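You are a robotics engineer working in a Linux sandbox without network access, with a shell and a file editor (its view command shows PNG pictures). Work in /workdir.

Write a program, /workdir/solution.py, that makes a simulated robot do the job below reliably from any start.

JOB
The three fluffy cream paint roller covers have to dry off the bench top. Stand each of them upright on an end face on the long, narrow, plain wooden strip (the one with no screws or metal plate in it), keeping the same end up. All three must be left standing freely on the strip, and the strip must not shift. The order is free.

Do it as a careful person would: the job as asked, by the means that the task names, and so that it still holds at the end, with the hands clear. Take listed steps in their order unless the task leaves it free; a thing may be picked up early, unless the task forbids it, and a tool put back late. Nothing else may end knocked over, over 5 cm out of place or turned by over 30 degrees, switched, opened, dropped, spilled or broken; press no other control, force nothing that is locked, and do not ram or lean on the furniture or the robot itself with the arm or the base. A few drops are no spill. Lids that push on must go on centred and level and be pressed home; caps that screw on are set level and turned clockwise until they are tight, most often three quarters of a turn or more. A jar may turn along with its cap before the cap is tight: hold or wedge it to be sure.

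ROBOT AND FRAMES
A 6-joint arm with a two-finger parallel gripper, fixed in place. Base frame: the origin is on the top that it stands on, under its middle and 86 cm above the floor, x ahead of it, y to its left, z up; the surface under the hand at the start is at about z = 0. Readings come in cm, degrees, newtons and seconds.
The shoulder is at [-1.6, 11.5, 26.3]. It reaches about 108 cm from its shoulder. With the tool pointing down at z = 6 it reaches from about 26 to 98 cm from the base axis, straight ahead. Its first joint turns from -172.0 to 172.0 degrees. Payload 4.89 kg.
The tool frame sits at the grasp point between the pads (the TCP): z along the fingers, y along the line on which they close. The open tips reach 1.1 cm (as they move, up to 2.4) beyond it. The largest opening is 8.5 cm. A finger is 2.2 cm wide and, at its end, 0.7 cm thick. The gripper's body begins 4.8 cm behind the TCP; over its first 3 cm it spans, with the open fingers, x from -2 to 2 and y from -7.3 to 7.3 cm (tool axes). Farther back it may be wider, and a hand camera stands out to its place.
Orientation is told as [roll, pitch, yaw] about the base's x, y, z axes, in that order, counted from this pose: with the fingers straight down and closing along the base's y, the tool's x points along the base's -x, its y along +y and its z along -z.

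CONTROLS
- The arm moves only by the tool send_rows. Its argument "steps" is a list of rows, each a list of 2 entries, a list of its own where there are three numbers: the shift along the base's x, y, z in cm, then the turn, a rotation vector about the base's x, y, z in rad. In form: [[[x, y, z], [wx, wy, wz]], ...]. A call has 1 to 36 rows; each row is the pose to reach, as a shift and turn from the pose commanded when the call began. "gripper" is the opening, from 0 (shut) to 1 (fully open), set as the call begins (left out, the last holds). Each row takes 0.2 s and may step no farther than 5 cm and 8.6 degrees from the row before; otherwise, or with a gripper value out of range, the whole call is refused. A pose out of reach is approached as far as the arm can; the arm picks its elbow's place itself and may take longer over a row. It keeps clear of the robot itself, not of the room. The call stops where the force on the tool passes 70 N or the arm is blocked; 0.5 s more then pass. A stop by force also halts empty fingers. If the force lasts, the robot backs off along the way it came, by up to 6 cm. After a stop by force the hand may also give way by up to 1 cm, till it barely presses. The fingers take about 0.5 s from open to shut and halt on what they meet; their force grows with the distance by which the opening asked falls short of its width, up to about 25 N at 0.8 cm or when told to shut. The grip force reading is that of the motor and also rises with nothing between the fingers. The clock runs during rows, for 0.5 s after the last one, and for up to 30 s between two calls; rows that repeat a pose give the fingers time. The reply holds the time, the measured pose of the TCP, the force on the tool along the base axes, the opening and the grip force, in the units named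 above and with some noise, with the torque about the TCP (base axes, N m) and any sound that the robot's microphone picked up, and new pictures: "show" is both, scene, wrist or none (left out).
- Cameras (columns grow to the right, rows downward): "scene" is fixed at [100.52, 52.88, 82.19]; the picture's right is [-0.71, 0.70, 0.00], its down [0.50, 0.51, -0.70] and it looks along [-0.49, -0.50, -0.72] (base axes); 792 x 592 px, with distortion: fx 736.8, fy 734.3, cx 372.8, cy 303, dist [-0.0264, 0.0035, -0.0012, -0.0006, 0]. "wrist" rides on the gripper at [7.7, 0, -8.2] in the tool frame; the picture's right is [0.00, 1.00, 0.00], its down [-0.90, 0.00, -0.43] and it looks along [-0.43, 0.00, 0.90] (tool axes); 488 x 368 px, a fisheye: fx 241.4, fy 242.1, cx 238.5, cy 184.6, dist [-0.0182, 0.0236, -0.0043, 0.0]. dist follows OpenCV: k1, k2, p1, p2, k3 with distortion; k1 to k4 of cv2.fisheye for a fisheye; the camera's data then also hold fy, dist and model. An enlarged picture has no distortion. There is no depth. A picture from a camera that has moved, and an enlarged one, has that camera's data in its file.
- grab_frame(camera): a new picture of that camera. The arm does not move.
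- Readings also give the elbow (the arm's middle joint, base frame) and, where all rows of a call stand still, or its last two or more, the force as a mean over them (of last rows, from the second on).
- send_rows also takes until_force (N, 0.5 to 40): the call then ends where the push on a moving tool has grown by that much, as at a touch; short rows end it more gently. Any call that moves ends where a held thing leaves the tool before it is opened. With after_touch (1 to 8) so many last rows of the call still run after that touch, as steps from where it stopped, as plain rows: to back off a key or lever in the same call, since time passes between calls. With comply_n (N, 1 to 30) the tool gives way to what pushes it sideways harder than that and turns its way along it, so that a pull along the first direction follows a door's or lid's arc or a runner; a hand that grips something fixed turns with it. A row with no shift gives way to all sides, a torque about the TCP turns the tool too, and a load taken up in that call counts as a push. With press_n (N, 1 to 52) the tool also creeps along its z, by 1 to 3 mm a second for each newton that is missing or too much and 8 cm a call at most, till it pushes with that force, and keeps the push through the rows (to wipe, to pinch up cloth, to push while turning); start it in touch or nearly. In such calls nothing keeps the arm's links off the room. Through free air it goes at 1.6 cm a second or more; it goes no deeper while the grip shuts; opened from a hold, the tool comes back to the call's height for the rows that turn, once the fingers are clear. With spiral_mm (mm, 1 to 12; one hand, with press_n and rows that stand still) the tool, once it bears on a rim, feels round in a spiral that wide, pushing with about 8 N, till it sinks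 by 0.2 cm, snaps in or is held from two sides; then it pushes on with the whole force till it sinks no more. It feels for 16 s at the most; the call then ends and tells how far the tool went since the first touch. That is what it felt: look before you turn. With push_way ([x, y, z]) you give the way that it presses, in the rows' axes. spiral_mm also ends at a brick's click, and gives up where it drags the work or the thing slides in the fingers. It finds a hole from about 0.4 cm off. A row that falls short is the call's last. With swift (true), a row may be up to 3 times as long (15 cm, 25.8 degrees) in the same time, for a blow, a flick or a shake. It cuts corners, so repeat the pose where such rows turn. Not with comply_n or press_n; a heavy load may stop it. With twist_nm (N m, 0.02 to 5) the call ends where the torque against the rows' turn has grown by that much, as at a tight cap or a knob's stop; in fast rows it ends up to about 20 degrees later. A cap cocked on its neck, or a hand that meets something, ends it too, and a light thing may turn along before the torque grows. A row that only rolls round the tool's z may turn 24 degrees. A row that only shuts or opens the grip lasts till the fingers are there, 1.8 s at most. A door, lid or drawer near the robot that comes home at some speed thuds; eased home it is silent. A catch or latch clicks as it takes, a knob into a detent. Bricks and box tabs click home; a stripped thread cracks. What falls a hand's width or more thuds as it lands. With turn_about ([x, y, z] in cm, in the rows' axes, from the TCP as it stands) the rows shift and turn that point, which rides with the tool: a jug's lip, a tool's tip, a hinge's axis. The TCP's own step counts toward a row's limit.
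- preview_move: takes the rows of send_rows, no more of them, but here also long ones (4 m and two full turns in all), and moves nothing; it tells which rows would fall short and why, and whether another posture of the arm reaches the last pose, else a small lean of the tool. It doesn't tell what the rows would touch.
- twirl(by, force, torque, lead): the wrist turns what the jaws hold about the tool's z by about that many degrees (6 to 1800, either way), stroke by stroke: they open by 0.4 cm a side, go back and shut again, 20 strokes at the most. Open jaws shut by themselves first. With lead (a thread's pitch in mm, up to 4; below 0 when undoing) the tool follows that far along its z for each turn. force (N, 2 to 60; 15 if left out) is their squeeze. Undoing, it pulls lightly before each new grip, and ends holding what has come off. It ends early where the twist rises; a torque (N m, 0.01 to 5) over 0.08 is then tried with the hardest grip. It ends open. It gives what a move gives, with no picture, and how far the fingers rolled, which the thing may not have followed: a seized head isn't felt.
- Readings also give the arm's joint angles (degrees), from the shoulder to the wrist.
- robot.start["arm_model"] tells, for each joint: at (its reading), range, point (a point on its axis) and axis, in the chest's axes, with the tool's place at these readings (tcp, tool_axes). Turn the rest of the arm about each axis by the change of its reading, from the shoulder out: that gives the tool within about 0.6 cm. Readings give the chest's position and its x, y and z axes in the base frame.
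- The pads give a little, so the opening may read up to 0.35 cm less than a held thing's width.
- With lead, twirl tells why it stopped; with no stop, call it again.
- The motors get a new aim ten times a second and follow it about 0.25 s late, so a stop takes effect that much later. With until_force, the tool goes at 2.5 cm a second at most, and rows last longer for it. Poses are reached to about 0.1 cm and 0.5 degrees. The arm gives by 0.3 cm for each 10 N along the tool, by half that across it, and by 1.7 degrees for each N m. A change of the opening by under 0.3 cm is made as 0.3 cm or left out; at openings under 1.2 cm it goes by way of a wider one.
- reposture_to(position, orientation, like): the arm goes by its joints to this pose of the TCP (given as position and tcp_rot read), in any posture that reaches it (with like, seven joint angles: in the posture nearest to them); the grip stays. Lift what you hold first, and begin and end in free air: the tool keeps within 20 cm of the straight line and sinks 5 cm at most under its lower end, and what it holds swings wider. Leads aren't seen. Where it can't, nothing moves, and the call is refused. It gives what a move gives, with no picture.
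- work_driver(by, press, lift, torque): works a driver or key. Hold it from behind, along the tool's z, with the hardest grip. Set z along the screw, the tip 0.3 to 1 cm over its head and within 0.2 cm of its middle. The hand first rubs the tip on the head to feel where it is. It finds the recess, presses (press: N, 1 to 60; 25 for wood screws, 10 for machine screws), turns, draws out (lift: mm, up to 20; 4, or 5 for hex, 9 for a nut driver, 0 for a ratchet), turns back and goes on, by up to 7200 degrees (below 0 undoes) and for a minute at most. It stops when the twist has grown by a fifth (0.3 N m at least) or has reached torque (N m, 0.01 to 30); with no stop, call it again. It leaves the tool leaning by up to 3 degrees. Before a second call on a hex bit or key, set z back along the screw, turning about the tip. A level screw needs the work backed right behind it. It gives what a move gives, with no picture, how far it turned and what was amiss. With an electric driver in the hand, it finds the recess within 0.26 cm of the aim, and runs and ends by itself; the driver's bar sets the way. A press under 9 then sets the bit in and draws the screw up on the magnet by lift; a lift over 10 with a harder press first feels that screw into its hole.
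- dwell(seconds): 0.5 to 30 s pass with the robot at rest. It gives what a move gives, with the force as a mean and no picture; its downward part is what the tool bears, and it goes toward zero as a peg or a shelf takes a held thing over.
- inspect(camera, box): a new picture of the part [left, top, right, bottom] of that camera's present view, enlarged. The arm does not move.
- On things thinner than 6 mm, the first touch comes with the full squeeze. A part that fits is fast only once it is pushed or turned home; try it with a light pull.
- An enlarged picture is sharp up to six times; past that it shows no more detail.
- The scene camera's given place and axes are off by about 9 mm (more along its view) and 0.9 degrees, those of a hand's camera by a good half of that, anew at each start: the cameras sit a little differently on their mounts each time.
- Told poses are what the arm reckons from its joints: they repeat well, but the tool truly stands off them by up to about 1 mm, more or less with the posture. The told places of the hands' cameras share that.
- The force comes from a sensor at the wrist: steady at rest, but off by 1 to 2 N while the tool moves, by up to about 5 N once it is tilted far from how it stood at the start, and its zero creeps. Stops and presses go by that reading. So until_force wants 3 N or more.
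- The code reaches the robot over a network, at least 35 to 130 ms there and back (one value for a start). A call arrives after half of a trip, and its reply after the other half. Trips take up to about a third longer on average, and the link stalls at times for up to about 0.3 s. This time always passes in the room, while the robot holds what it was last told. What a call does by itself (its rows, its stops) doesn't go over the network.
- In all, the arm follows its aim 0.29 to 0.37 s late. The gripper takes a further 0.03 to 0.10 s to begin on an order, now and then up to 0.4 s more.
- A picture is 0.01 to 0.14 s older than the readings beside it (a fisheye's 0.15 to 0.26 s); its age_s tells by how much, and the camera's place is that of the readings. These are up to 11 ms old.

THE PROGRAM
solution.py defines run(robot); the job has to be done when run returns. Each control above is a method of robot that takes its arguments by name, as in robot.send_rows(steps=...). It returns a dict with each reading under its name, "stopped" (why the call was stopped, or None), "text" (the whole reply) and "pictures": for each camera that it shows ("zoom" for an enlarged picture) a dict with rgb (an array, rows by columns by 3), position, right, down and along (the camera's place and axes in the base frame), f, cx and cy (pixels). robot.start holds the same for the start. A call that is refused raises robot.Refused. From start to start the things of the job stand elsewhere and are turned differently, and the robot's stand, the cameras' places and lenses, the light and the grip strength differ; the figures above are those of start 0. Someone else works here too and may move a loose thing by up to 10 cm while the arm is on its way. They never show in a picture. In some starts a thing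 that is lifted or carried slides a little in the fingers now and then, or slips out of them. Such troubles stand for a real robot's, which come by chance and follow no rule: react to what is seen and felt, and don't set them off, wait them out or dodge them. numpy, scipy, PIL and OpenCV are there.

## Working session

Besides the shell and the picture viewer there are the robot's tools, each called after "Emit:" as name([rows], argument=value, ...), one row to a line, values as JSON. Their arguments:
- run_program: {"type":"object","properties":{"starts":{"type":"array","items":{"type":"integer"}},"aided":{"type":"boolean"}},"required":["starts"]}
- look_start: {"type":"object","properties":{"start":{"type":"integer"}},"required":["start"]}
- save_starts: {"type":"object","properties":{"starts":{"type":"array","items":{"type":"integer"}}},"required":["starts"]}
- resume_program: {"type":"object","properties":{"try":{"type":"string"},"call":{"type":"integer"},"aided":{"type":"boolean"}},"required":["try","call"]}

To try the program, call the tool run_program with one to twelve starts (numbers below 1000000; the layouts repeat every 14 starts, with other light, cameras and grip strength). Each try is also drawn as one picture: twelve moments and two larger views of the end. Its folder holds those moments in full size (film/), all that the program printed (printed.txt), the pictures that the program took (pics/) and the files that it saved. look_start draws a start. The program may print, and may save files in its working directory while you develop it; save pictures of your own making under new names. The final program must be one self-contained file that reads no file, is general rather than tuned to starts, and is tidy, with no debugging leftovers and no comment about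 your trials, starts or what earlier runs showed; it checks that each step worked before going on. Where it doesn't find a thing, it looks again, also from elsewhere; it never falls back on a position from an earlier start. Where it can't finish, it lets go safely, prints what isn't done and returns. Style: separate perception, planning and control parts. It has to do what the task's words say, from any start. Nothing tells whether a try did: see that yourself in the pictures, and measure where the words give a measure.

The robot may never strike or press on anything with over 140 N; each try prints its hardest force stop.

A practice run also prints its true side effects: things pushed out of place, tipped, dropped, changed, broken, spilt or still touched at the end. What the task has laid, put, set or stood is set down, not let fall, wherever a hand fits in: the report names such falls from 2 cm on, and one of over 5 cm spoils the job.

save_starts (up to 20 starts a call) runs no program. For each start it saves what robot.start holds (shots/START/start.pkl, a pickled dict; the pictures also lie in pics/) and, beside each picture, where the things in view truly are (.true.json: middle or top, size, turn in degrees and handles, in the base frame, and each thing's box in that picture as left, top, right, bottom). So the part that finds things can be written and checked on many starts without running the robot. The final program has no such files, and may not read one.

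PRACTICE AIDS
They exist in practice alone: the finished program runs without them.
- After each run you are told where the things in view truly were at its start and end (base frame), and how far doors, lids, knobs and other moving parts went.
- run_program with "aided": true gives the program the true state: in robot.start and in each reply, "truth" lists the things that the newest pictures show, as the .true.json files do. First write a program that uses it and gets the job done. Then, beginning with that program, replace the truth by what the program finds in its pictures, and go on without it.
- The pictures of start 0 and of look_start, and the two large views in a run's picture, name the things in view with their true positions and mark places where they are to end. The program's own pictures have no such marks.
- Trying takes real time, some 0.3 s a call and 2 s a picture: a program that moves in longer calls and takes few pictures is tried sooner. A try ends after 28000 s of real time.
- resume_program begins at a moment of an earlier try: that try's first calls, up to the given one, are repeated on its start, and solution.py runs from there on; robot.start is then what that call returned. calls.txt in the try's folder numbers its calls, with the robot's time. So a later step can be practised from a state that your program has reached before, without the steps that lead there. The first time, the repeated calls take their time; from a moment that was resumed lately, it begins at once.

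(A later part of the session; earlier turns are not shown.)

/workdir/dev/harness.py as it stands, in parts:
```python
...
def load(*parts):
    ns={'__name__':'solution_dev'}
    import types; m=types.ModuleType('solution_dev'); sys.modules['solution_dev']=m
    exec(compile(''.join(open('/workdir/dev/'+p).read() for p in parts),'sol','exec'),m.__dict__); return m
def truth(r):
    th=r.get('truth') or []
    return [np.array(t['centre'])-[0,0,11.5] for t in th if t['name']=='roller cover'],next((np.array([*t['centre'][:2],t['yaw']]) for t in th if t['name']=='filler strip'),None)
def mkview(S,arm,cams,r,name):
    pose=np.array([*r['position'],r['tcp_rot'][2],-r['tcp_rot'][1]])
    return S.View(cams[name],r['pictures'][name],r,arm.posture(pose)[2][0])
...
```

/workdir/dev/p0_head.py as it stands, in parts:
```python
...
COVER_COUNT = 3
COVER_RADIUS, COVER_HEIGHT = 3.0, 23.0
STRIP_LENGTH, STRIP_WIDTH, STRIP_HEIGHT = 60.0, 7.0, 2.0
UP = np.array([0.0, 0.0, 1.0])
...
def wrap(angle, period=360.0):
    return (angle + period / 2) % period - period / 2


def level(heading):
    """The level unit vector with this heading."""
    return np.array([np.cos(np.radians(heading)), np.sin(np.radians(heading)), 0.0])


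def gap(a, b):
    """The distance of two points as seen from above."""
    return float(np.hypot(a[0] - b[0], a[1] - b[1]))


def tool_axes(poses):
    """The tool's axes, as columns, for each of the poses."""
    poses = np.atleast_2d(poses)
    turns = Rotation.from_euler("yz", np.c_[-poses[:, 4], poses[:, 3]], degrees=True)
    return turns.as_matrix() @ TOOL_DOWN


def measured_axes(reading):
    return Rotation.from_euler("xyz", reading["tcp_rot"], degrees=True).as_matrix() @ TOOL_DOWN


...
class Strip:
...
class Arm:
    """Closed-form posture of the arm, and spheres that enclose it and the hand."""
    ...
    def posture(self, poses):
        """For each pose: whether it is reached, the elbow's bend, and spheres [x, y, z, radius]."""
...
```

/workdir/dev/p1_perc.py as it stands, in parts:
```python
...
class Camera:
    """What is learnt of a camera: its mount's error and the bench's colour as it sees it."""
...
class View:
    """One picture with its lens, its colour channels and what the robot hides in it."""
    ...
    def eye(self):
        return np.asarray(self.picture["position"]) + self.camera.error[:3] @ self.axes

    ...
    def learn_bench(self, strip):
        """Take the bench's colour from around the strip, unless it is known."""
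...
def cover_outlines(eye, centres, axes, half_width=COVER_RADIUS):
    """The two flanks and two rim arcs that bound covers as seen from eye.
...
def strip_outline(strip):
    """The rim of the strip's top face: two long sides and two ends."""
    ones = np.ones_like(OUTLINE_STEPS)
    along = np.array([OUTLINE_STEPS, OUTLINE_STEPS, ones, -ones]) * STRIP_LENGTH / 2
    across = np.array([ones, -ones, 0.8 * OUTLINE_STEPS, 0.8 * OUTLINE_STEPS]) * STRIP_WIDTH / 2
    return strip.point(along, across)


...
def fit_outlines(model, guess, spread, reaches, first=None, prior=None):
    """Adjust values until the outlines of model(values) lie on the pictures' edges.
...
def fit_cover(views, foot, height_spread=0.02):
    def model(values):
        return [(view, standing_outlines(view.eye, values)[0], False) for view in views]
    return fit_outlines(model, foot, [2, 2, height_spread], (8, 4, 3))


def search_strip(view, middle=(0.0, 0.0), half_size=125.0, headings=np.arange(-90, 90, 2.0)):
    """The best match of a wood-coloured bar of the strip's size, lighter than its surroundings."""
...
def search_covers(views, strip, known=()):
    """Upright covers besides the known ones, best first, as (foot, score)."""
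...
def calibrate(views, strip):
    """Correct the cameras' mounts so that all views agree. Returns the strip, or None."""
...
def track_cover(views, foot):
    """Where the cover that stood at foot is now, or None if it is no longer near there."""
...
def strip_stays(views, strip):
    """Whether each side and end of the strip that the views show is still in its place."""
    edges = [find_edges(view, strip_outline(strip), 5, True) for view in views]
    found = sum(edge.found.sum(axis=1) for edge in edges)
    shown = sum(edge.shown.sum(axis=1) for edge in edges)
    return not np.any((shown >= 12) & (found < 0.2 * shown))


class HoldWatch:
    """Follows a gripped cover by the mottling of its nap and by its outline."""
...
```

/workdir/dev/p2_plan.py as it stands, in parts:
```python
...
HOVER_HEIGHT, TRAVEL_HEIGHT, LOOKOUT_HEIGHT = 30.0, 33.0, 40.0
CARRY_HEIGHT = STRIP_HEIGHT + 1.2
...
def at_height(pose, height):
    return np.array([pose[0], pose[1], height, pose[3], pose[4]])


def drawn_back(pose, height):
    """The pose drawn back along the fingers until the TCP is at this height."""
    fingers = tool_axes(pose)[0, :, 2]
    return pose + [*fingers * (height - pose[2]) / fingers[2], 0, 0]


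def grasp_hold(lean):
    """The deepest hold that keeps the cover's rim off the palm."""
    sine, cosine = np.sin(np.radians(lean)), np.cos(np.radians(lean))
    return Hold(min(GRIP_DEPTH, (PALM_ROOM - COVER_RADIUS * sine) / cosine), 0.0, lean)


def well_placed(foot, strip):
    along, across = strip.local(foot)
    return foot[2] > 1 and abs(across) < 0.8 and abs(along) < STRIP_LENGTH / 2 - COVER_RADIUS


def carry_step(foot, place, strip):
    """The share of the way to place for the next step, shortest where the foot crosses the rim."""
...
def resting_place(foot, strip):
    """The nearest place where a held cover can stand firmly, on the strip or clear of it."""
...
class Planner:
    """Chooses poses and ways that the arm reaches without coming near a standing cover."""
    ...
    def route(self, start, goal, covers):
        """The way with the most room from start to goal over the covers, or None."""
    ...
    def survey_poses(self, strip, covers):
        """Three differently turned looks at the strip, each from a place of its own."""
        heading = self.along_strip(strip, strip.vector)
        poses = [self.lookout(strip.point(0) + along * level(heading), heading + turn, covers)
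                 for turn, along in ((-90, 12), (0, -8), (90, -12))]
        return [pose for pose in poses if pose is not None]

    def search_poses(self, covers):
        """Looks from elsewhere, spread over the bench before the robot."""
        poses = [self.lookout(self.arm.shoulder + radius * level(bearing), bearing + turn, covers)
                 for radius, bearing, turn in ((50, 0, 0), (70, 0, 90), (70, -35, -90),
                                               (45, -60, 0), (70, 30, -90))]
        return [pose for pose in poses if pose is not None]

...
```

```bash
cd /workdir/dev; cat > p3_ctrl.py <<'EOF'


# ------------------------------------------------------------------------------------- control

ROW_TIME, MAX_ROWS = 0.2, 30
FREE_SPEED, NEAR_SPEED, TOUCH_SPEED, TURN_SPEED = 15.0, 6.0, 1.5, 30.0
TOUCH_FORCE = 4.0
LEAST_DEPTH = 1.6
LEAST_HOLD_SCORE = 0.55
MAX_ROUNDS = 20


class GiveUp(Exception):
    """The job cannot be carried on."""


class Hand:
    """Moves the tool and turns the replies into poses and views."""

    def __init__(self, robot, arm):
        self.robot, self.arm = robot, arm
        self.cameras = {name: Camera(name) for name in ("wrist", "scene")}
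        self.take(robot.start, 0.0)

    def take(self, reading, heading):
        _, pitch, yaw = reading["tcp_rot"]
        self.reading = reading
        self.pose = np.array([*reading["position"], heading + wrap(yaw - heading), -pitch])

    def send(self, poses, **options):
        """Go through the poses, a row each. Returns whether the call ran to its end."""
        turns = Rotation.from_matrix(tool_axes(poses) @ measured_axes(self.reading).T).as_rotvec()
        steps = np.stack([poses[:, :3] - self.pose[:3], turns], axis=1).tolist()
        self.take(self.robot.send_rows(steps=steps, **options), poses[-1, 3])
        return not self.reading["stopped"]

    def move(self, way, speed, look=False, **options):
        """Follow the way with a soft start and end. Returns whether nothing stopped the move."""
        way = np.array([self.pose, *way])
        legs = np.diff(way, axis=0)
        times = np.maximum(np.linalg.norm(legs[:, :3], axis=1) / speed,
                           np.linalg.norm(legs[:, 3:], axis=1) / TURN_SPEED) + 1e-3
        count = int(np.ceil(times.sum() / ROW_TIME)) + 2
        middles = np.arange(count) + 0.5
        pace = np.minimum(np.minimum(middles, count - middles), 2)
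        moments = np.r_[np.cumsum(pace) / pace.sum(), [1] * 2 * look] * times.sum()
        poses = np.array([np.interp(moments, np.r_[0, times.cumsum()], part) for part in way.T]).T
        calls = np.array_split(poses, int(np.ceil(len(poses) / MAX_ROWS)))
        return all(self.send(rows, show="both" if look and rows is calls[-1] else "none", **options)
                   for rows in calls)

    def grip(self, opening):
        """Open or shut the fingers and give them time to settle."""
        self.take(self.robot.send_rows(steps=[[[0, 0, 0], [0, 0, 0]]], gripper=opening), self.pose[3])
        self.take(self.robot.dwell(seconds=0.5 if opening else 1.0), self.pose[3])

    def look(self):
        """The views of the hand's camera and the fixed one, from where the tool is."""
        pictures = self.reading.get("pictures") or {}
        spheres = self.arm.posture(self.pose)[2][0]
        return [View(camera, pictures.get(name) or self.robot.grab_frame(camera=name)["pictures"][name],
                     self.reading, spheres) for name, camera in self.cameras.items()]

    @property
    def is_open(self):
        return self.reading["opening"] > 2 * COVER_RADIUS + 1

    @property
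    def is_holding(self):
        return 1.5 < self.reading["opening"] < 2 * COVER_RADIUS


class Job:
    """Keeps track of the strip and the covers, and stands the covers on the strip one by one."""

    def __init__(self, robot):
        self.planner = Planner(Arm(robot.start))
        self.hand = Hand(robot, self.planner.arm)
        self.strip = None
        self.covers = []

    def work(self):
        self.hand.move([at_height(self.hand.pose, max(self.hand.pose[2], LOOKOUT_HEIGHT))],
                       FREE_SPEED, look=True)
        for _ in range(MAX_ROUNDS):
            if self.strip is None:
                self.find_strip()
            if len(self.covers) < COVER_COUNT:
                self.find_covers()
            waiting, placed = self.sorted_covers()
            if waiting:
                plan = self.planner.plan(waiting, placed, self.strip)
                if not plan:
                    raise GiveUp("there is no clear way to take the next cover")
                self.transfer(plan[0])
            elif len(placed) < COVER_COUNT:
                raise GiveUp("no other upright cover is to be seen")
            elif self.confirm():
                return
        raise GiveUp("the covers did not stay where they were put")

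    def sorted_covers(self):
        """The covers that still have to be moved, and those that stand well on the strip."""
        done = [self.strip is not None and well_placed(foot, self.strip) for foot in self.covers]
        return ([foot for foot, placed in zip(self.covers, done) if not placed],
                [foot for foot, placed in zip(self.covers, done) if placed])

    def travel(self, goal):
        """Take the empty hand over the covers to the goal, if there is a way, and look."""
        way = self.planner.route(self.hand.pose, goal, self.covers)
        if way is not None and not self.hand.move(way, FREE_SPEED, look=True):
            raise GiveUp("the arm was stopped on its way")
        return way is not None

    def find_strip(self):
        """Look for the strip from here, then from elsewhere, until a survey bears it out."""
        for pose in [None, *self.planner.search_poses(self.covers)]:
            if pose is None or self.travel(pose):
                wrist, scene = self.hand.look()
                for view, middle, size in ((scene, (0, 0), 125), (wrist, wrist.eye[:2], 60)):
                    guess, score = search_strip(view, middle, size)
                    if score > 0.45 and self.survey(guess, scene):
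                        return
        raise GiveUp("the strip is nowhere to be seen")

    def survey(self, guess, scene):
        """Look at the supposed strip from above. Returns whether it is the strip."""
        views = [scene]
        for pose in self.planner.survey_poses(guess, self.covers):
            if self.travel(pose):
                views += self.hand.look()
        for camera in self.hand.cameras.values():
            camera.bench = None
        for view in views:
            view.learn_bench(guess)
        if any(view.camera.bench is None for view in views):
            return False
        self.strip = calibrate(views, guess)
        if self.strip is not None:
            self.covers = []
            self.add_covers(views)
        return self.strip is not None

    def add_covers(self, views):
        for foot, _ in search_covers(views, self.strip, self.covers):
            fit = fit_cover(views, foot)
            if fit.support > 0.45 and fit.matched.sum() >= 25:
                self.covers.append(np.array([*fit.values[:2], foot[2]]))

    def find_covers(self):
        """Look from other places until all covers are found or the places are used up."""
        for pose in (self.planner.survey_poses(self.strip, self.covers)
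                     + self.planner.search_poses(self.covers)):
            if len(self.covers) < COVER_COUNT and self.travel(pose):
                views = self.hand.look()
                self.track_covers(views)

    def track_covers(self, views):
        tracked = [track_cover(views, foot) for foot in self.covers]
        self.covers = [foot for foot in tracked if foot is not None]
        if len(self.covers) < COVER_COUNT:
            self.add_covers(views)

    def observe(self):
        """Bring strip and covers up to date. Returns whether all is about where it was."""
        views, before = self.hand.look(), self.covers
        self.track_covers(views)
        if not strip_stays(views, self.strip):
            self.strip = None
        return (self.strip is not None and len(before) == len(self.covers)
                and all(min(gap(foot, old) for old in before) < 2 for foot in self.covers))

    def confirm(self):
        """Take the hand clear and check from there that all covers stand on the strip."""
        self.travel(self.planner.survey_poses(self.strip, self.covers)[0])
        return self.observe() and len(self.sorted_covers()[1]) == COVER_COUNT

    def transfer(self, transfer):
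        """Carry out a transfer as far as it goes well; the hand ends empty above the covers."""
        hold = self.approach(transfer)
        if hold is not None:
            self.hand.grip(0.0)
            if self.hand.is_holding:
                hold.depth = transfer.foot[2] + COVER_HEIGHT - self.hand.pose[2]
                self.covers.remove(min(self.covers, key=lambda foot: gap(foot, self.hand.pose)))
                self.carry(hold, transfer)
        self.withdraw()
        if self.strip is not None:
            self.observe()

    def approach(self, transfer):
        """Bring the open fingers round the cover, looking on the way. Returns the hold, or None."""
        hold, heading = grasp_hold(transfer.grasp[4]), transfer.grasp[3]
        if not self.travel(drawn_back(transfer.grasp, HOVER_HEIGHT + transfer.foot[2])):
            raise GiveUp("there is no clear way to the next cover")
        over_top = transfer.foot[2] + COVER_HEIGHT + 3
        for height in (over_top, transfer.grasp[2], None):
            if not self.observe():
                return None
            foot = min(self.covers, key=lambda foot: gap(foot, transfer.foot))
            pose = hold.pose(foot, heading)
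            if height is None:
                hold.ahead = float((foot - self.hand.pose[:3]) @ level(heading))
                return hold if gap(pose, self.hand.pose) < 0.7 else None
            way = [drawn_back(pose, self.hand.pose[2]), drawn_back(pose, height)]
            if not self.hand.move(way, NEAR_SPEED, look=True):
                return None

    def carry(self, hold, transfer):
        """Lift the gripped cover and bring it to its place, or set it down where that fails."""
        watch = HoldWatch(self.hand.look()[0], hold)
        foot, heading = hold.foot(self.hand.pose), self.hand.pose[3]
        share, height = 0.0, CARRY_HEIGHT
        while True:
            target = foot + share * (transfer.place - foot)
            heading += share * (transfer.heading - heading)
            self.hand.move([hold.pose(np.array([*target[:2], height]), heading)], NEAR_SPEED, look=True)
            if not self.hand.is_holding:
                return
            views = self.hand.look()
            hold, score = watch.look(*views)
            foot = hold.foot(self.hand.pose)
            over_strip = resting_place(foot, self.strip)[2] > 0
            shallow = hold.depth < LEAST_DEPTH
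            if (self.hand.reading["stopped"] or score < LEAST_HOLD_SCORE
                    or (shallow and not over_strip)):
                place = resting_place(foot, self.strip)
                break
            if share == 1:
                place = transfer.place
                break
            share = carry_step(foot, transfer.place, self.strip)
            height = STRIP_HEIGHT + 0.3 if shallow else CARRY_HEIGHT
        self.set_down(watch, hold, place, heading)

    def set_down(self, watch, hold, place, heading):
        """Lower the cover onto the place until it is felt to stand there, and seen to be upright."""
        for _ in range(4):
            height = max(hold.foot(self.hand.pose)[2], place[2] + 0.3)
            self.hand.move([hold.pose(np.array([*place[:2], height]), heading)], NEAR_SPEED)
            touched = not self.hand.move([hold.pose(place - 1.0 * UP, heading)], TOUCH_SPEED,
                                         until_force=TOUCH_FORCE)
            hold, _ = watch.look(*self.hand.look())
            foot = hold.foot(self.hand.pose)
            if not self.hand.is_holding or (touched and abs(foot[2] - place[2]) < 0.6
                                            and abs(hold.slant - self.hand.pose[4]) < 3.5):
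                break
        self.covers.append(np.array([*foot[:2], place[2]]))

    def withdraw(self):
        """Open the fingers and draw them back over the covers."""
        if not self.hand.is_open:
            self.hand.grip(1.0)
        if self.hand.pose[2] < TRAVEL_HEIGHT - 1:
            self.hand.move([drawn_back(self.hand.pose, TRAVEL_HEIGHT)], NEAR_SPEED, look=True)

    def let_go(self):
        """Stand down whatever is in the fingers and take the hand clear."""
        if self.hand.is_holding:
            lower = self.hand.pose - [0, 0, CARRY_HEIGHT + 1, 0, 0]
            self.hand.move([lower], TOUCH_SPEED, until_force=TOUCH_FORCE)
        self.withdraw()


def run(robot):
    job = Job(robot)
    try:
        job.work()
    except (GiveUp, robot.Refused) as reason:
        job.let_go()
        missing = COVER_COUNT - len(job.sorted_covers()[1])
        print(f"Not done: {missing} of {COVER_COUNT} covers not known to be on the strip ({reason}).")
    else:
        print("All covers stand on the strip.")
EOF
cat > p9_dev.py <<'EOF'


# ---- development only
import pickle as _pickle, traceback as _tb, sys as _sys
_run = run
_LOG = []; _TR = []
def _say(*a):
    _TR.append(' '.join(np.array2string(x, precision=2, suppress_small=True) if isinstance(x, np.ndarray) else '%.2f' % x if isinstance(x, float) else str(x) for x in a))
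class _Proxy:
    def __init__(s, robot): s.r = robot; s.start = robot.start; s.Refused = robot.Refused; _LOG.append(('start', dict(robot.start)))
    def __getattr__(s, name):
        def call(**kw):
            r = getattr(s.r, name)(**kw)
            tag = '/'.join(f.name for f in _tb.extract_stack() if f.name in ('find_strip', 'survey', 'find_covers', 'confirm', 'approach', 'carry', 'set_down', 'withdraw', 'grip', 'look', 'let_go'))
            _LOG.append((tag, dict(r)))
            tr = [(*t['centre'], t['tilt']) for t in (r.get('truth') or []) if t['name'] == 'roller cover']
            _say(len(_LOG) - 1, tag, name if name != 'send_rows' else '', r.get('t'), r.get('position'), r.get('tcp_rot'), r.get('opening'), (r.get('stopped') or '')[:60], 'THUD' if 'thud' in r['text'] else '', str(tr).replace(' ', '') if tr else '')
            return r
        return call
def _wrap(owner, name, after):
    get = owner.get if isinstance(owner, dict) else lambda n: getattr(owner, n)
    f = get(name)
    def g(*a, **k):
        r = f(*a, **k); after(r, *a); return r
    owner.__setitem__(name, g) if isinstance(owner, dict) else setattr(owner, name, g)
_wrap(HoldWatch, 'look', lambda r, w, v, sc: _say('    hold %.2f %.2f %.0f score %.2f' % (r[0].depth, r[0].ahead, r[0].slant, r[1]), 'foot', r[0].foot(_JOB[0].hand.pose), 'stays', strip_stays([v, sc], _JOB[0].strip)))
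_wrap(Job, 'observe', lambda r, j: _say('    observe', r, j.strip is not None, *j.covers))
_wrap(Job, 'survey', lambda r, j, *a: (_say('    survey', r, j.strip and j.strip.vector, *j.covers), _LOG.append(('cal', {'text': '', 'cal': {n: (c.error, c.bench) for n, c in j.hand.cameras.items()}, 'strip': j.strip and j.strip.vector}))))
_JOB = []
_wrap(Job, '__init__', lambda r, j, *a: _JOB.append(j))
def run(robot):
    try: _run(_Proxy(robot))
    except Exception: _TR.append(_tb.format_exc()); print(_tb.format_exc()[-600:])
    finally:
        open('trace.txt', 'w').write('\n'.join(_TR)); _pickle.dump(_LOG, open('log.pkl', 'wb'))
        print('calls', len(_LOG), 'grips', sum(t.endswith('grip') for t, _ in _LOG) // 4, 'surveys', sum(t == 'cal' for t, _ in _LOG))
EOF
cat > build.sh <<'EOF'
#!/bin/bash
cd /workdir/dev
cat p0_head.py p1_perc.py p2_plan.py p3_ctrl.py > ../solution.py
[ "$1" = dev ] && cat p9_dev.py >> ../solution.py
python -m py_compile ../solution.py && wc -l ../solution.py; rm -rf ../__pycache__
EOF
chmod +x build.sh
sed -i 's/                self.covers.remove(min(self.covers, key=lambda foot: gap(foot, self.hand.pose)))/                self.covers = [foot for foot in self.covers if gap(foot, self.hand.pose) > COVER_RADIUS]/' p3_ctrl.py
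./build.sh dev
```

```text
1104 ../solution.py
```

Emit:
run_program(starts=[14,17], aided=true)

```text
start 14: the program ran to its end; ended at 159 s after 72 calls; force stops 0; side effects: none; picture: runs/007_start14/film.png
truly, at the start (base frame, cm): roller cover middle [55.3, -7.6, 11.5], turned -77.0 degrees; filler strip middle [54.2, 8.1, 1.0], turned 180.0 degrees; roller cover middle [69.0, -5.0, 11.5], turned -108.0 degrees; roller cover middle [90.8, 4.2, 11.5], turned -143.0 degrees; wall cleat third screw middle [60.5, 27.0, 5.4], slid to 0.0 (shut 0.0, open 1.6); wall cleat second screw middle [51.5, 27.0, 5.4], slid to 0.0 (shut 0.0, open 1.6); wall cleat middle [51.5, 27.0, 1.9], turned 0.0 degrees; wall cleat first screw middle [42.5, 27.0, 5.4], slid to 0.0 (shut 0.0, open 1.6); drawer front middle [78.5, 25.0, 1.0], turned 0.0 degrees; old blocking second screw middle [27.5, 25.0, 3.9], slid to 1.65 (shut 0.0, open 1.6)
truly, at the end (base frame, cm): roller cover middle [52.2, 8.0, 13.5], turned -68.0 degrees; filler strip middle [54.2, 8.1, 1.0], turned 180.0 degrees; roller cover middle [64.3, 8.1, 13.5], turned -101.0 degrees; roller cover middle [77.8, 8.2, 13.5], turned -148.0 degrees; wall cleat third screw middle [60.5, 27.0, 5.4], slid to 0.0 (shut 0.0, open 1.6)
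truly, parts that move: wall cleat third screw slides from 0 (shut) to 16 (open) mm: 0 at the start, 0 to 0 on the way, 0 at the end; wall cleat second screw slides from 0 (shut) to 16 (open) mm: 0 at the start, 0 to 0 on the way, 0 at the end; wall cleat first screw slides from 0 (shut) to 16 (open) mm: 0 at the start, 0 to 0 on the way, 0 at the end; old blocking second screw slides from 0 (shut) to 16 (open) mm: 16.5 at the start, 16.5 to 16.5 on the way, 16.5 at the end; moisture meter measure button slides from 0 (shut) to 4 (open) mm: -0 at the start, -0 to -0 on the way, -0 at the end
All covers stand on the strip.
calls 74 grips 3 surveys 1

start 17: the program ran to its end; ended at 168 s after 75 calls; force stops 0; side effects: none; picture: runs/007_start17/film.png
truly, at the start (base frame, cm): roller cover middle [104.5, -8.4, 11.5], turned -13.0 degrees; filler strip middle [65.4, -10.0, 1.0], turned 180.0 degrees; roller cover middle [50.3, 6.9, 11.5], turned 173.0 degrees; roller cover middle [31.8, 6.7, 11.5], turned 26.0 degrees
truly, at the end (base frame, cm): roller cover middle [89.1, -10.0, 13.5], turned -8.0 degrees; filler strip middle [65.4, -10.0, 1.0], turned 180.0 degrees; roller cover middle [53.2, -10.1, 13.5], turned 159.0 degrees; roller cover middle [41.2, -10.0, 13.5], turned 10.0 degrees; wall cleat first screw middle [78.4, -27.0, 5.4], slid to 0.0 (shut 0.0, open 1.6); wall cleat second screw middle [69.4, -27.0, 5.4], slid to 0.0 (shut 0.0, open 1.6); wall cleat third screw middle [60.4, -27.0, 5.4], slid to 0.0 (shut 0.0, open 1.6); wall cleat middle [69.4, -27.0, 1.9], turned 180.0 degrees; old blocking second screw middle [93.4, -25.0, 3.9], slid to 1.65 (shut 0.0, open 1.6); old blocking middle [98.4, -25.0, 1.9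], turned 180.0 degrees
truly, parts that move: wall cleat first screw slides from 0 (shut) to 16 (open) mm: 0 at the start, 0 to 0 on the way, 0 at the end; wall cleat second screw slides from 0 (shut) to 16 (open) mm: 0 at the start, 0 to 0 on the way, 0 at the end; wall cleat third screw slides from 0 (shut) to 16 (open) mm: 0 at the start, 0 to 0 on the way, 0 at the end; old blocking second screw slides from 0 (shut) to 16 (open) mm: 16.5 at the start, 16.5 to 16.5 on the way, 16.5 at the end; old blocking first screw slides from 0 (shut) to 16 (open) mm: 16.5 at the start, 16.5 to 16.5 on the way, 16.5 at the end; moisture meter measure button slides from 0 (shut) to 4 (open) mm: -0 at the start, -0 to -0 on the way, -0 at the end
All covers stand on the strip.
calls 77 grips 3 surveys 1
```

```bash
cd /workdir; cut -c1-210 runs/007_start14/trace.txt | head -90; grep -h "hold" runs/007_start17/trace.txt
```

```text
1   2.60 [57.71, 7.23, 39.99] [0.0, 0.0, 0.0] 8.53   [(55.3,-7.6,11.5,0),(69.0,-5.0,11.5,0),(90.8,4.2,11.5,0)]
2 find_strip/survey  9.70 [67.03, -1.7, 39.97] [-0.1, 0.1, -90.0] 8.53   [(55.3,-7.6,11.5,0),(69.0,-5.0,11.5,0),(90.8,4.2,11.5,0)]
3 find_strip/survey  14.50 [54.67, 5.98, 40.08] [0.1, -0.3, -0.3] 8.53   [(55.3,-7.6,11.5,0),(69.0,-5.0,11.5,0),(90.8,4.2,11.5,0)]
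4 find_strip/survey  19.40 [42.98, 13.72, 39.95] [-0.3, 0.3, 90.0] 8.53   [(55.3,-7.6,11.5,0),(69.0,-5.0,11.5,0),(90.8,4.2,11.5,0)]
    survey True [54.26  7.93  0.55] [69.04 -4.8   0.  ] [90.99  4.67  0.  ] [55.24 -7.62  0.  ]
6 approach  27.40 [91.0, 4.66, 30.03] [0.3, 0.1, 3.5] 8.53   
    observe True True [69.04 -4.8   0.  ] [90.62  4.04  0.  ] [55.24 -7.62  0.  ]
7 approach  29.90 [90.64, 4.03, 25.96] [-0.2, 0.0, 3.0] 8.53   
    observe True True [69.04 -4.8   0.  ] [90.69  4.04  0.  ] [55.24 -7.62  0.  ]
8 approach  32.90 [90.65, 4.01, 19.33] [-0.2, -0.1, 3.0] 8.53   
    observe True True [69.04 -4.8   0.  ] [90.69  4.03  0.  ] [55.24 -7.62  0.  ]
9 grip  35.00 [90.71, 3.99, 19.96] [0.2, -0.6, 3.3] 2.96   
10 grip dwell 36.50 [90.75, 4.04, 20.0] [0.1, -0.5, 3.3] 2.96   
11 carry/look grab_frame None None None None   
12 carry/look grab_frame None None None None   
13 carry  38.90 [90.81, 4.05, 22.52] [0.0, 0.2, 3.3] 2.91   
    hold 3.00 0.05 0 score 1.26 foot [90.79  4.05  2.52] stays True
14 carry  41.50 [87.93, 5.0, 23.16] [0.0, 0.2, 2.8] 2.96   
    hold 3.00 0.05 -1 score 1.01 foot [88.25  5.02  3.16] stays True
15 carry  43.80 [87.07, 5.36, 23.25] [-0.1, 0.7, 2.3] 2.96   
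    hold 2.85 0.05 -1 score 1.09 foot [87.22  5.37  3.1 ] stays True
16 carry  45.90 [86.08, 5.71, 23.33] [0.0, 1.3, 2.3] 2.96   
    hold 2.85 0.05 -1 score 1.05 foot [86.02  5.71  3.18] stays True
17 carry  48.40 [84.76, 6.11, 23.35] [0.2, 0.8, 1.8] 2.96   
    hold 2.85 0.05 -1 score 1.00 foot [84.88  6.11  3.2 ] stays True
18 carry  50.90 [81.96, 6.98, 23.36] [0.0, 1.2, 1.2] 2.96   
    hold 2.85 0.05 -1 score 1.05 foot [81.94  6.98  3.21] stays True
19 carry  53.50 [79.05, 7.88, 23.37] [0.0, 1.1, 0.9] 2.96   
    hold 2.85 0.05 -1 score 1.12 foot [79.06  7.88  3.22] stays True
20 carry  55.70 [78.19, 8.16, 23.32] [0.0, 1.1, 0.4] 2.96   
    hold 2.85 0.05 -1 score 1.06 foot [78.2   8.16  3.17] stays True
21 carry/set_down  57.50 [78.21, 8.15, 23.3] [0.1, 0.7, 0.7] 2.96   
22 carry/set_down  59.50 [78.18, 8.16, 22.31] [0.1, 0.7, 0.7] 2.96 stopped in row 8: the force on the tool changed by as much a  
23 carry/set_down/look grab_frame None None None None   
24 carry/set_down/look grab_frame None None None None   
    hold 2.85 0.05 0 score 1.11 foot [77.98  8.16  2.16] stays True
25 withdraw/grip  61.50 [78.18, 8.15, 22.3] [0.1, 0.8, 0.7] 8.53   
26 withdraw/grip dwell 62.60 [78.18, 8.16, 22.3] [0.1, 0.8, 0.7] 8.53   
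27 withdraw  66.00 [78.31, 8.16, 32.98] [0.1, 0.8, 0.7] 8.53   [(55.3,-7.6,11.5,0),(69.0,-5.0,11.5,0),(77.9,8.3,13.5,0)]
    observe True True [69.   -5.34  0.  ] [55.24 -7.62  0.  ] [77.77  8.19  2.  ]
28 approach  69.20 [69.06, -5.3, 30.01] [-0.2, 0.2, -5.1] 8.53   [(55.3,-7.6,11.5,0),(69.0,-5.0,11.5,0),(77.9,8.3,13.5,0)]
    observe True True [68.83 -5.11  0.  ] [55.11 -7.91  0.  ] [77.8   8.63  2.  ]
29 approach  71.70 [68.82, -5.14, 25.97] [0.0, -0.2, -4.7] 8.53   [(55.3,-7.6,11.5,0),(69.0,-5.0,11.5,0),(77.9,8.3,13.5,0)]
    observe True True [68.91 -5.12  0.  ] [55.1  -7.92  0.  ] [77.8   8.63  2.  ]
30 approach  74.70 [68.92, -5.15, 19.36] [-0.2, 0.2, -4.7] 8.53   [(55.3,-7.6,11.5,0),(69.0,-5.0,11.5,0),(77.9,8.3,13.5,0)]
    observe True True [68.87 -5.15  0.  ] [55.04 -8.02  0.  ] [77.8   8.63  2.  ]
31 grip  77.40 [68.96, -5.16, 19.82] [-0.2, -0.1, -4.8] 2.96   [(55.3,-7.6,11.5,0),(69.0,-5.2,11.5,0),(77.9,8.3,13.5,0)]
32 grip dwell 79.00 [68.93, -5.14, 19.82] [-0.2, -0.2, -4.8] 2.91   [(55.3,-7.6,11.5,0),(69.0,-5.2,11.5,0),(77.9,8.3,13.5,0)]
33 carry/look grab_frame None None None None   [(55.3,-7.6,11.5,0),(69.0,-5.2,11.5,0),(77.9,8.3,13.5,0)]
34 carry/look grab_frame None None None None   [(55.3,-7.6,11.5,0),(69.0,-5.2,11.5,0),(77.9,8.3,13.5,0)]
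35 carry  81.40 [68.97, -5.15, 22.54] [0.0, 0.4, -4.8] 2.91   [(55.3,-7.6,11.5,0),(68.9,-5.1,14.2,1),(77.9,8.3,13.5,0)]
    hold 3.18 -0.05 -1 score 1.34 foot [69.13 -5.16  2.72] stays True
36 carry  84.10 [68.15, -2.34, 22.97] [0.0, 0.9, -3.7] 2.91   [(55.3,-7.6,11.5,0),(68.0,-2.3,14.7,1),(77.9,8.3,13.5,0)]
    hold 3.18 -0.05 -1 score 1.32 foot [68.14 -2.34  3.15] stays True
37 carry  86.70 [67.16, 0.53, 23.06] [0.0, 0.9, -2.7] 2.91   [(55.3,-7.6,11.5,0),(67.0,0.6,14.7,1),(77.9,8.3,13.5,0)]
    hold 3.18 -0.05 0 score 1.21 foot [66.8   0.55  3.24] stays True
38 carry  89.10 [66.41, 1.62, 23.04] [0.2, 0.4, -2.1] 2.91   [(55.3,-7.6,11.5,0),(66.3,1.7,14.7,1),(77.9,8.3,13.5,0)]
    hold 3.18 -0.05 0 score 1.33 foot [66.22  1.63  3.22] stays True
39 carry  91.50 [65.97, 2.81, 22.98] [-0.1, -0.2, -1.2] 2.91   [(55.3,-7.6,11.5,0),(66.0,2.8,14.6,0),(77.9,8.3,13.5,0)]
    hold 3.18 -0.05 0 score 1.29 foot [65.99  2.81  3.16] stays True
40 carry  93.60 [65.6, 3.89, 23.04] [-0.1, -0.2, -1.2] 2.91   [(55.3,-7.6,11.5,0),(65.6,3.9,14.7,0),(77.9,8.3,13.5,0)]
    hold 3.18 -0.05 -1 score 1.31 foot [65.97  3.88  3.22] stays True
41 carry  96.10 [64.91, 6.69, 23.04] [0.3, 1.2, -0.1] 2.91   [(55.3,-7.6,11.5,0),(64.7,6.8,14.7,1),(77.9,8.3,13.5,0)]
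    hold 3.18 -0.05 0 score 1.23 foot [64.45  6.69  3.23] stays True
42 carry  98.50 [64.33, 8.03, 23.01] [-0.3, -0.1, 0.4] 2.91   [(55.3,-7.6,11.5,0),(64.3,8.0,14.7,0),(77.9,8.3,13.5,0)]
    hold 3.18 -0.05 0 score 1.22 foot [64.32  8.03  3.19] stays True
43 carry/set_down  100.30 [64.34, 8.04, 22.98] [0.1, 0.0, 0.9] 2.91   [(55.3,-7.6,11.5,0),(64.3,8.1,14.7,0),(77.9,8.3,13.5,0)]
44 carry/set_down  102.40 [64.31, 8.01, 21.84] [0.1, 0.0, 0.4] 2.91 stopped in row 8: the force on the tool changed by as much a  [(55.3,-7.6,11.5,0),(64.3,8.1,13.5,0),(77.8,8.2,13.5,0)]
45 carry/set_down/look grab_frame None None None None   [(55.3,-7.6,11.5,0),(64.3,8.1,13.5,0),(77.9,8.2,13.5,0)]
46 carry/set_down/look grab_frame None None None None   [(55.3,-7.6,11.5,0),(64.3,8.1,13.5,0),(77.8,8.2,13.5,0)]
    hold 3.18 -0.05 0 score 1.23 foot [64.26  8.01  2.02] stays True
47 withdraw/grip  104.50 [64.31, 8.01, 21.84] [0.1, 0.0, 0.4] 8.48   [(55.3,-7.6,11.5,0),(64.3,8.1,13.5,0),(77.8,8.2,13.5,0)]
48 withdraw/grip dwell 105.60 [64.31, 8.01, 21.84] [0.1, 0.0, 0.4] 8.48   [(55.3,-7.6,11.5,0),(64.3,8.1,13.5,0),(77.8,8.2,13.5,0)]
49 withdraw  109.20 [64.28, 8.06, 32.94] [0.1, 0.0, 0.4] 8.48   [(55.3,-7.6,11.5,0),(64.3,8.1,13.5,0),(77.8,8.2,13.5,0)]
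    observe True True [55.37 -7.99  0.  ] [77.91  8.29  2.  ] [64.09  7.99  2.  ]
50 approach  112.50 [55.39, -8.01, 30.06] [-0.2, 0.2, -9.0] 8.48   [(55.3,-7.6,11.5,0),(64.3,8.1,13.5,0),(77.8,8.2,13.5,0)]
    observe True True [55.11 -7.63  0.  ] [77.91  8.29  2.  ] [64.16  8.64  2.  ]
51 approach  115.10 [55.06, -7.66, 26.01] [0.0, -0.3, -9.0] 8.48   [(55.3,-7.6,11.5,0),(64.3,8.1,13.5,0),(77.8,8.2,13.5,0)]
    observe True True [55.19 -7.69  0.  ] [77.91  8.29  2.  ] [64.2   8.68  2.  ]
52 approach  118.00 [55.2, -7.68, 19.29] [-0.2, 0.1, -9.5] 8.48   [(55.3,-7.6,11.5,0),(64.3,8.1,13.5,0),(77.8,8.2,13.5,0)]
    observe True True [55.21 -7.71  0.  ] [77.91  8.29  2.  ] [64.2   8.68  2.  ]
53 grip  120.10 [55.27, -7.67, 19.8] [-0.1, -0.1, -9.4] 3.20   [(55.3,-7.6,11.5,0),(64.3,8.1,13.5,0),(77.8,8.2,13.5,0)]
54 grip dwell 121.70 [55.32, -7.67, 19.84] [-0.1, -0.1, -9.3] 2.96   [(55.3,-7.6,11.5,0),(64.3,8.1,13.5,0),(77.8,8.2,13.5,0)]
55 carry/look grab_frame None None None None   [(55.3,-7.6,11.5,0),(64.3,8.1,13.5,0),(77.8,8.2,13.5,0)]
56 carry/look grab_frame None None None None   [(55.3,-7.6,11.5,0),(64.3,8.1,13.5,0),(77.8,8.2,13.5,0)]
57 carry  124.00 [55.28, -7.71, 22.44] [0.1, 0.4, -9.3] 2.91   [(55.3,-7.6,14.1,1),(64.3,8.1,13.5,0),(77.8,8.2,13.5,0)]
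    hold 3.16 0.01 0 score 1.28 foot [55.16 -7.69  2.6 ] stays True
58 carry  126.80 [54.59, -4.72, 23.06] [-0.2, -0.2, -7.7] 2.91   [(54.6,-4.7,14.7,0),(64.3,8.1,13.5,0),(77.8,8.2,13.5,0)]
    hold 3.16 0.01 0 score 1.25 foot [54.67 -4.73  3.22] stays True
59 carry  129.30 [54.08, -1.77, 23.09] [0.1, 0.0, -5.5] 2.91   [(54.1,-1.7,14.8,0),(64.3,8.1,13.5,0),(77.8,8.2,13.5,0)]
    hold 3.02 -0.04 25 score 1.13 foot [104.84  -8.43   2.75] stays True
    hold 3.02 -0.04 25 score 1.23 foot [101.75  -8.63   3.23] stays True
    hold 3.02 -0.04 25 score 1.20 foot [98.92 -8.99  3.17] stays True
    hold 3.02 -0.04 25 score 1.20 foot [97.73 -9.1   3.28] stays True
    hold 3.02 -0.04 25 score 1.16 foot [96.55 -9.27  3.15] stays True
    hold 3.02 -0.04 25 score 1.16 foot [95.4  -9.38  3.16] stays True
    hold 3.02 -0.04 25 score 1.14 foot [92.35 -9.71  3.25] stays True
    hold 3.02 -0.04 25 score 1.14 foot [89.6  -9.96  3.16] stays True
    hold 3.02 -0.04 25 score 1.14 foot [89.4  -9.99  2.02] stays True
    hold 3.09 0.16 0 score 0.99 foot [50.77  6.97  2.64] stays True
    hold 3.09 0.16 1 score 1.06 foot [50.94  3.92  3.16] stays True
    hold 3.09 0.16 1 score 0.94 foot [51.36  0.96  3.2 ] stays True
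    hold 2.79 0.16 1 score 0.89 foot [51.88 -1.96  2.88] stays True
    hold 2.79 0.16 1 score 0.85 foot [52.18 -3.13  3.22] stays True
    hold 2.79 0.16 1 score 0.91 foot [52.47 -4.25  3.18] stays True
    hold 2.79 0.16 1 score 0.81 foot [52.7  -5.48  3.24] stays True
    hold 2.79 0.16 1 score 0.88 foot [52.9  -6.65  3.19] stays True
    hold 2.79 0.16 1 score 0.83 foot [53.29 -9.63  3.22] stays True
    hold 2.79 0.16 1 score 0.88 foot [53.6  -9.99  3.17] stays True
    hold 2.79 0.16 1 score 0.88 foot [ 53.51 -10.04   1.99] stays True
    hold 3.04 0.12 1 score 0.98 foot [31.89  6.76  2.5 ] stays True
    hold 3.19 0.12 1 score 0.98 foot [33.47  4.17  3.33] stays True
    hold 3.34 0.12 1 score 1.05 foot [35.    1.54  3.39] stays True
    hold 3.19 0.12 1 score 1.04 foot [36.46 -1.09  3.05] stays True
    hold 3.19 0.12 1 score 1.07 foot [37.54 -3.13  3.21] stays True
    hold 3.19 0.12 1 score 1.02 foot [38.31 -4.34  3.13] stays True
    hold 3.19 0.12 1 score 1.01 foot [38.93 -5.49  3.25] stays True
    hold 3.04 0.12 1 score 0.95 foot [39.56 -6.66  3.02] stays True
    hold 3.19 0.12 0 score 0.98 foot [41.43 -9.27  3.42] stays True
    hold 3.04 0.12 1 score 1.00 foot [ 41.2  -10.04   2.95] stays True
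    hold 3.19 0.12 0 score 1.01 foot [ 41.83 -10.05   2.03] stays True
```

View /workdir/runs/007_start17/film.png

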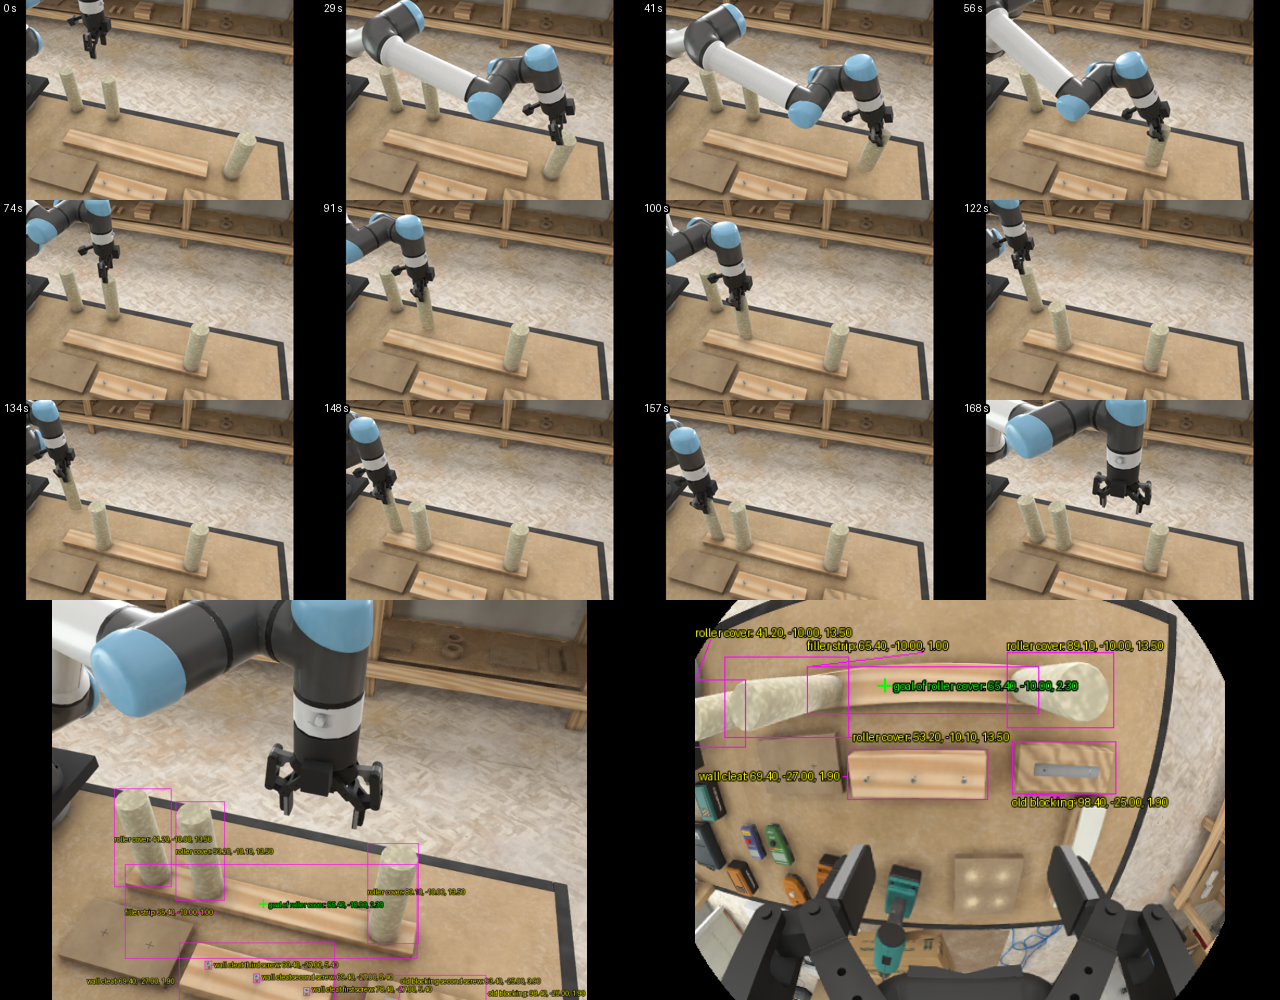

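```bash
cd /workdir/dev; cat > t_bias.py <<'EOF'
from harness import *
S=load('p0_head.py','p1_perc.py')
for d in sys.argv[1:]:
    L=pickle.load(open(d+'/log.pkl','rb')); arm=S.Arm(L[0][1]); cams={n:S.Camera(n) for n in('scene','wrist')}
    c=[r for t,r in L if t=='cal'][0]
    for n in cams: cams[n].error,cams[n].bench=c['cal'][n]
    for name in cams:
        cam=cams[name]; e0=cam.error.copy(); obs=[]
        for t,r in L:
            cov,st=truth(r)
            if (t.endswith('survey') or t in('approach','withdraw','confirm')) and r.get('pictures') and len(cov)==3 and st is not None:
                obs.append((mkview(S,arm,cams,r,name),cov,st))
        def model(v):
            cam.error=v[:6].copy(); out=[]
            S.COVER_RADIUS=3+v[6]; S.STRIP_WIDTH=7+v[9]; S.STRIP_LENGTH=60+v[10]; S.COVER_HEIGHT=23+v[7]-v[8]
            for view,cov,st in obs:
                out.append((view,S.strip_outline(S.Strip(*st+[0,0,v[11]])),True))
                for f in cov: out.append((view,S.cover_outlines(view.eye,(f+[0,0,v[8]+S.COVER_HEIGHT/2])[None],np.eye(3)[None],3+v[6])[0],False))
            return out
        f=S.fit_outlines(model,np.r_[e0,np.zeros(6)],np.r_[np.full(6,3),np.full(6,.5)],(6,4,3,3))
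        model(np.r_[e0,np.zeros(6)])
        print(d[8:],name,'cal',e0,'true',f.values[:6],'R,top,foot,W,L,h',f.values[6:],'%.2f'%f.support)
EOF
python t_bias.py ../runs/007_start14 ../runs/007_start17
```

```text
007_start14 scene cal [ 0.39 -1.31 -0.93  0.08  0.08 -0.07] true [-0.15 -0.96 -0.37 -0.19 -0.31 -0.34] R,top,foot,W,L,h [-0.02  0.14  0.57  0.1  -0.03 -0.33] 0.97
007_start14 wrist cal [ 0.37 -0.12 -0.47 -0.15 -1.08  0.59] true [ 0.66  0.05 -0.33 -0.18 -0.56 -0.11] R,top,foot,W,L,h [-0.01  0.04  0.87  0.04  0.08 -0.3 ] 0.83
007_start17 scene cal [-0.49 -0.97 -0.84  0.53  0.1   0.9 ] true [-0.57 -0.19 -0.64  0.12  0.11  0.92] R,top,foot,W,L,h [-0.05 -0.05  0.5  -0.09 -0.03 -0.04] 0.87
007_start17 wrist cal [-0.34  0.61 -0.41 -0.4   0.44  0.41] true [-0.28  0.22 -0.48  0.06  0.56  0.31] R,top,foot,W,L,h [-0.04 -0.01  0.71  0.   -0.1  -0.  ] 0.81
```

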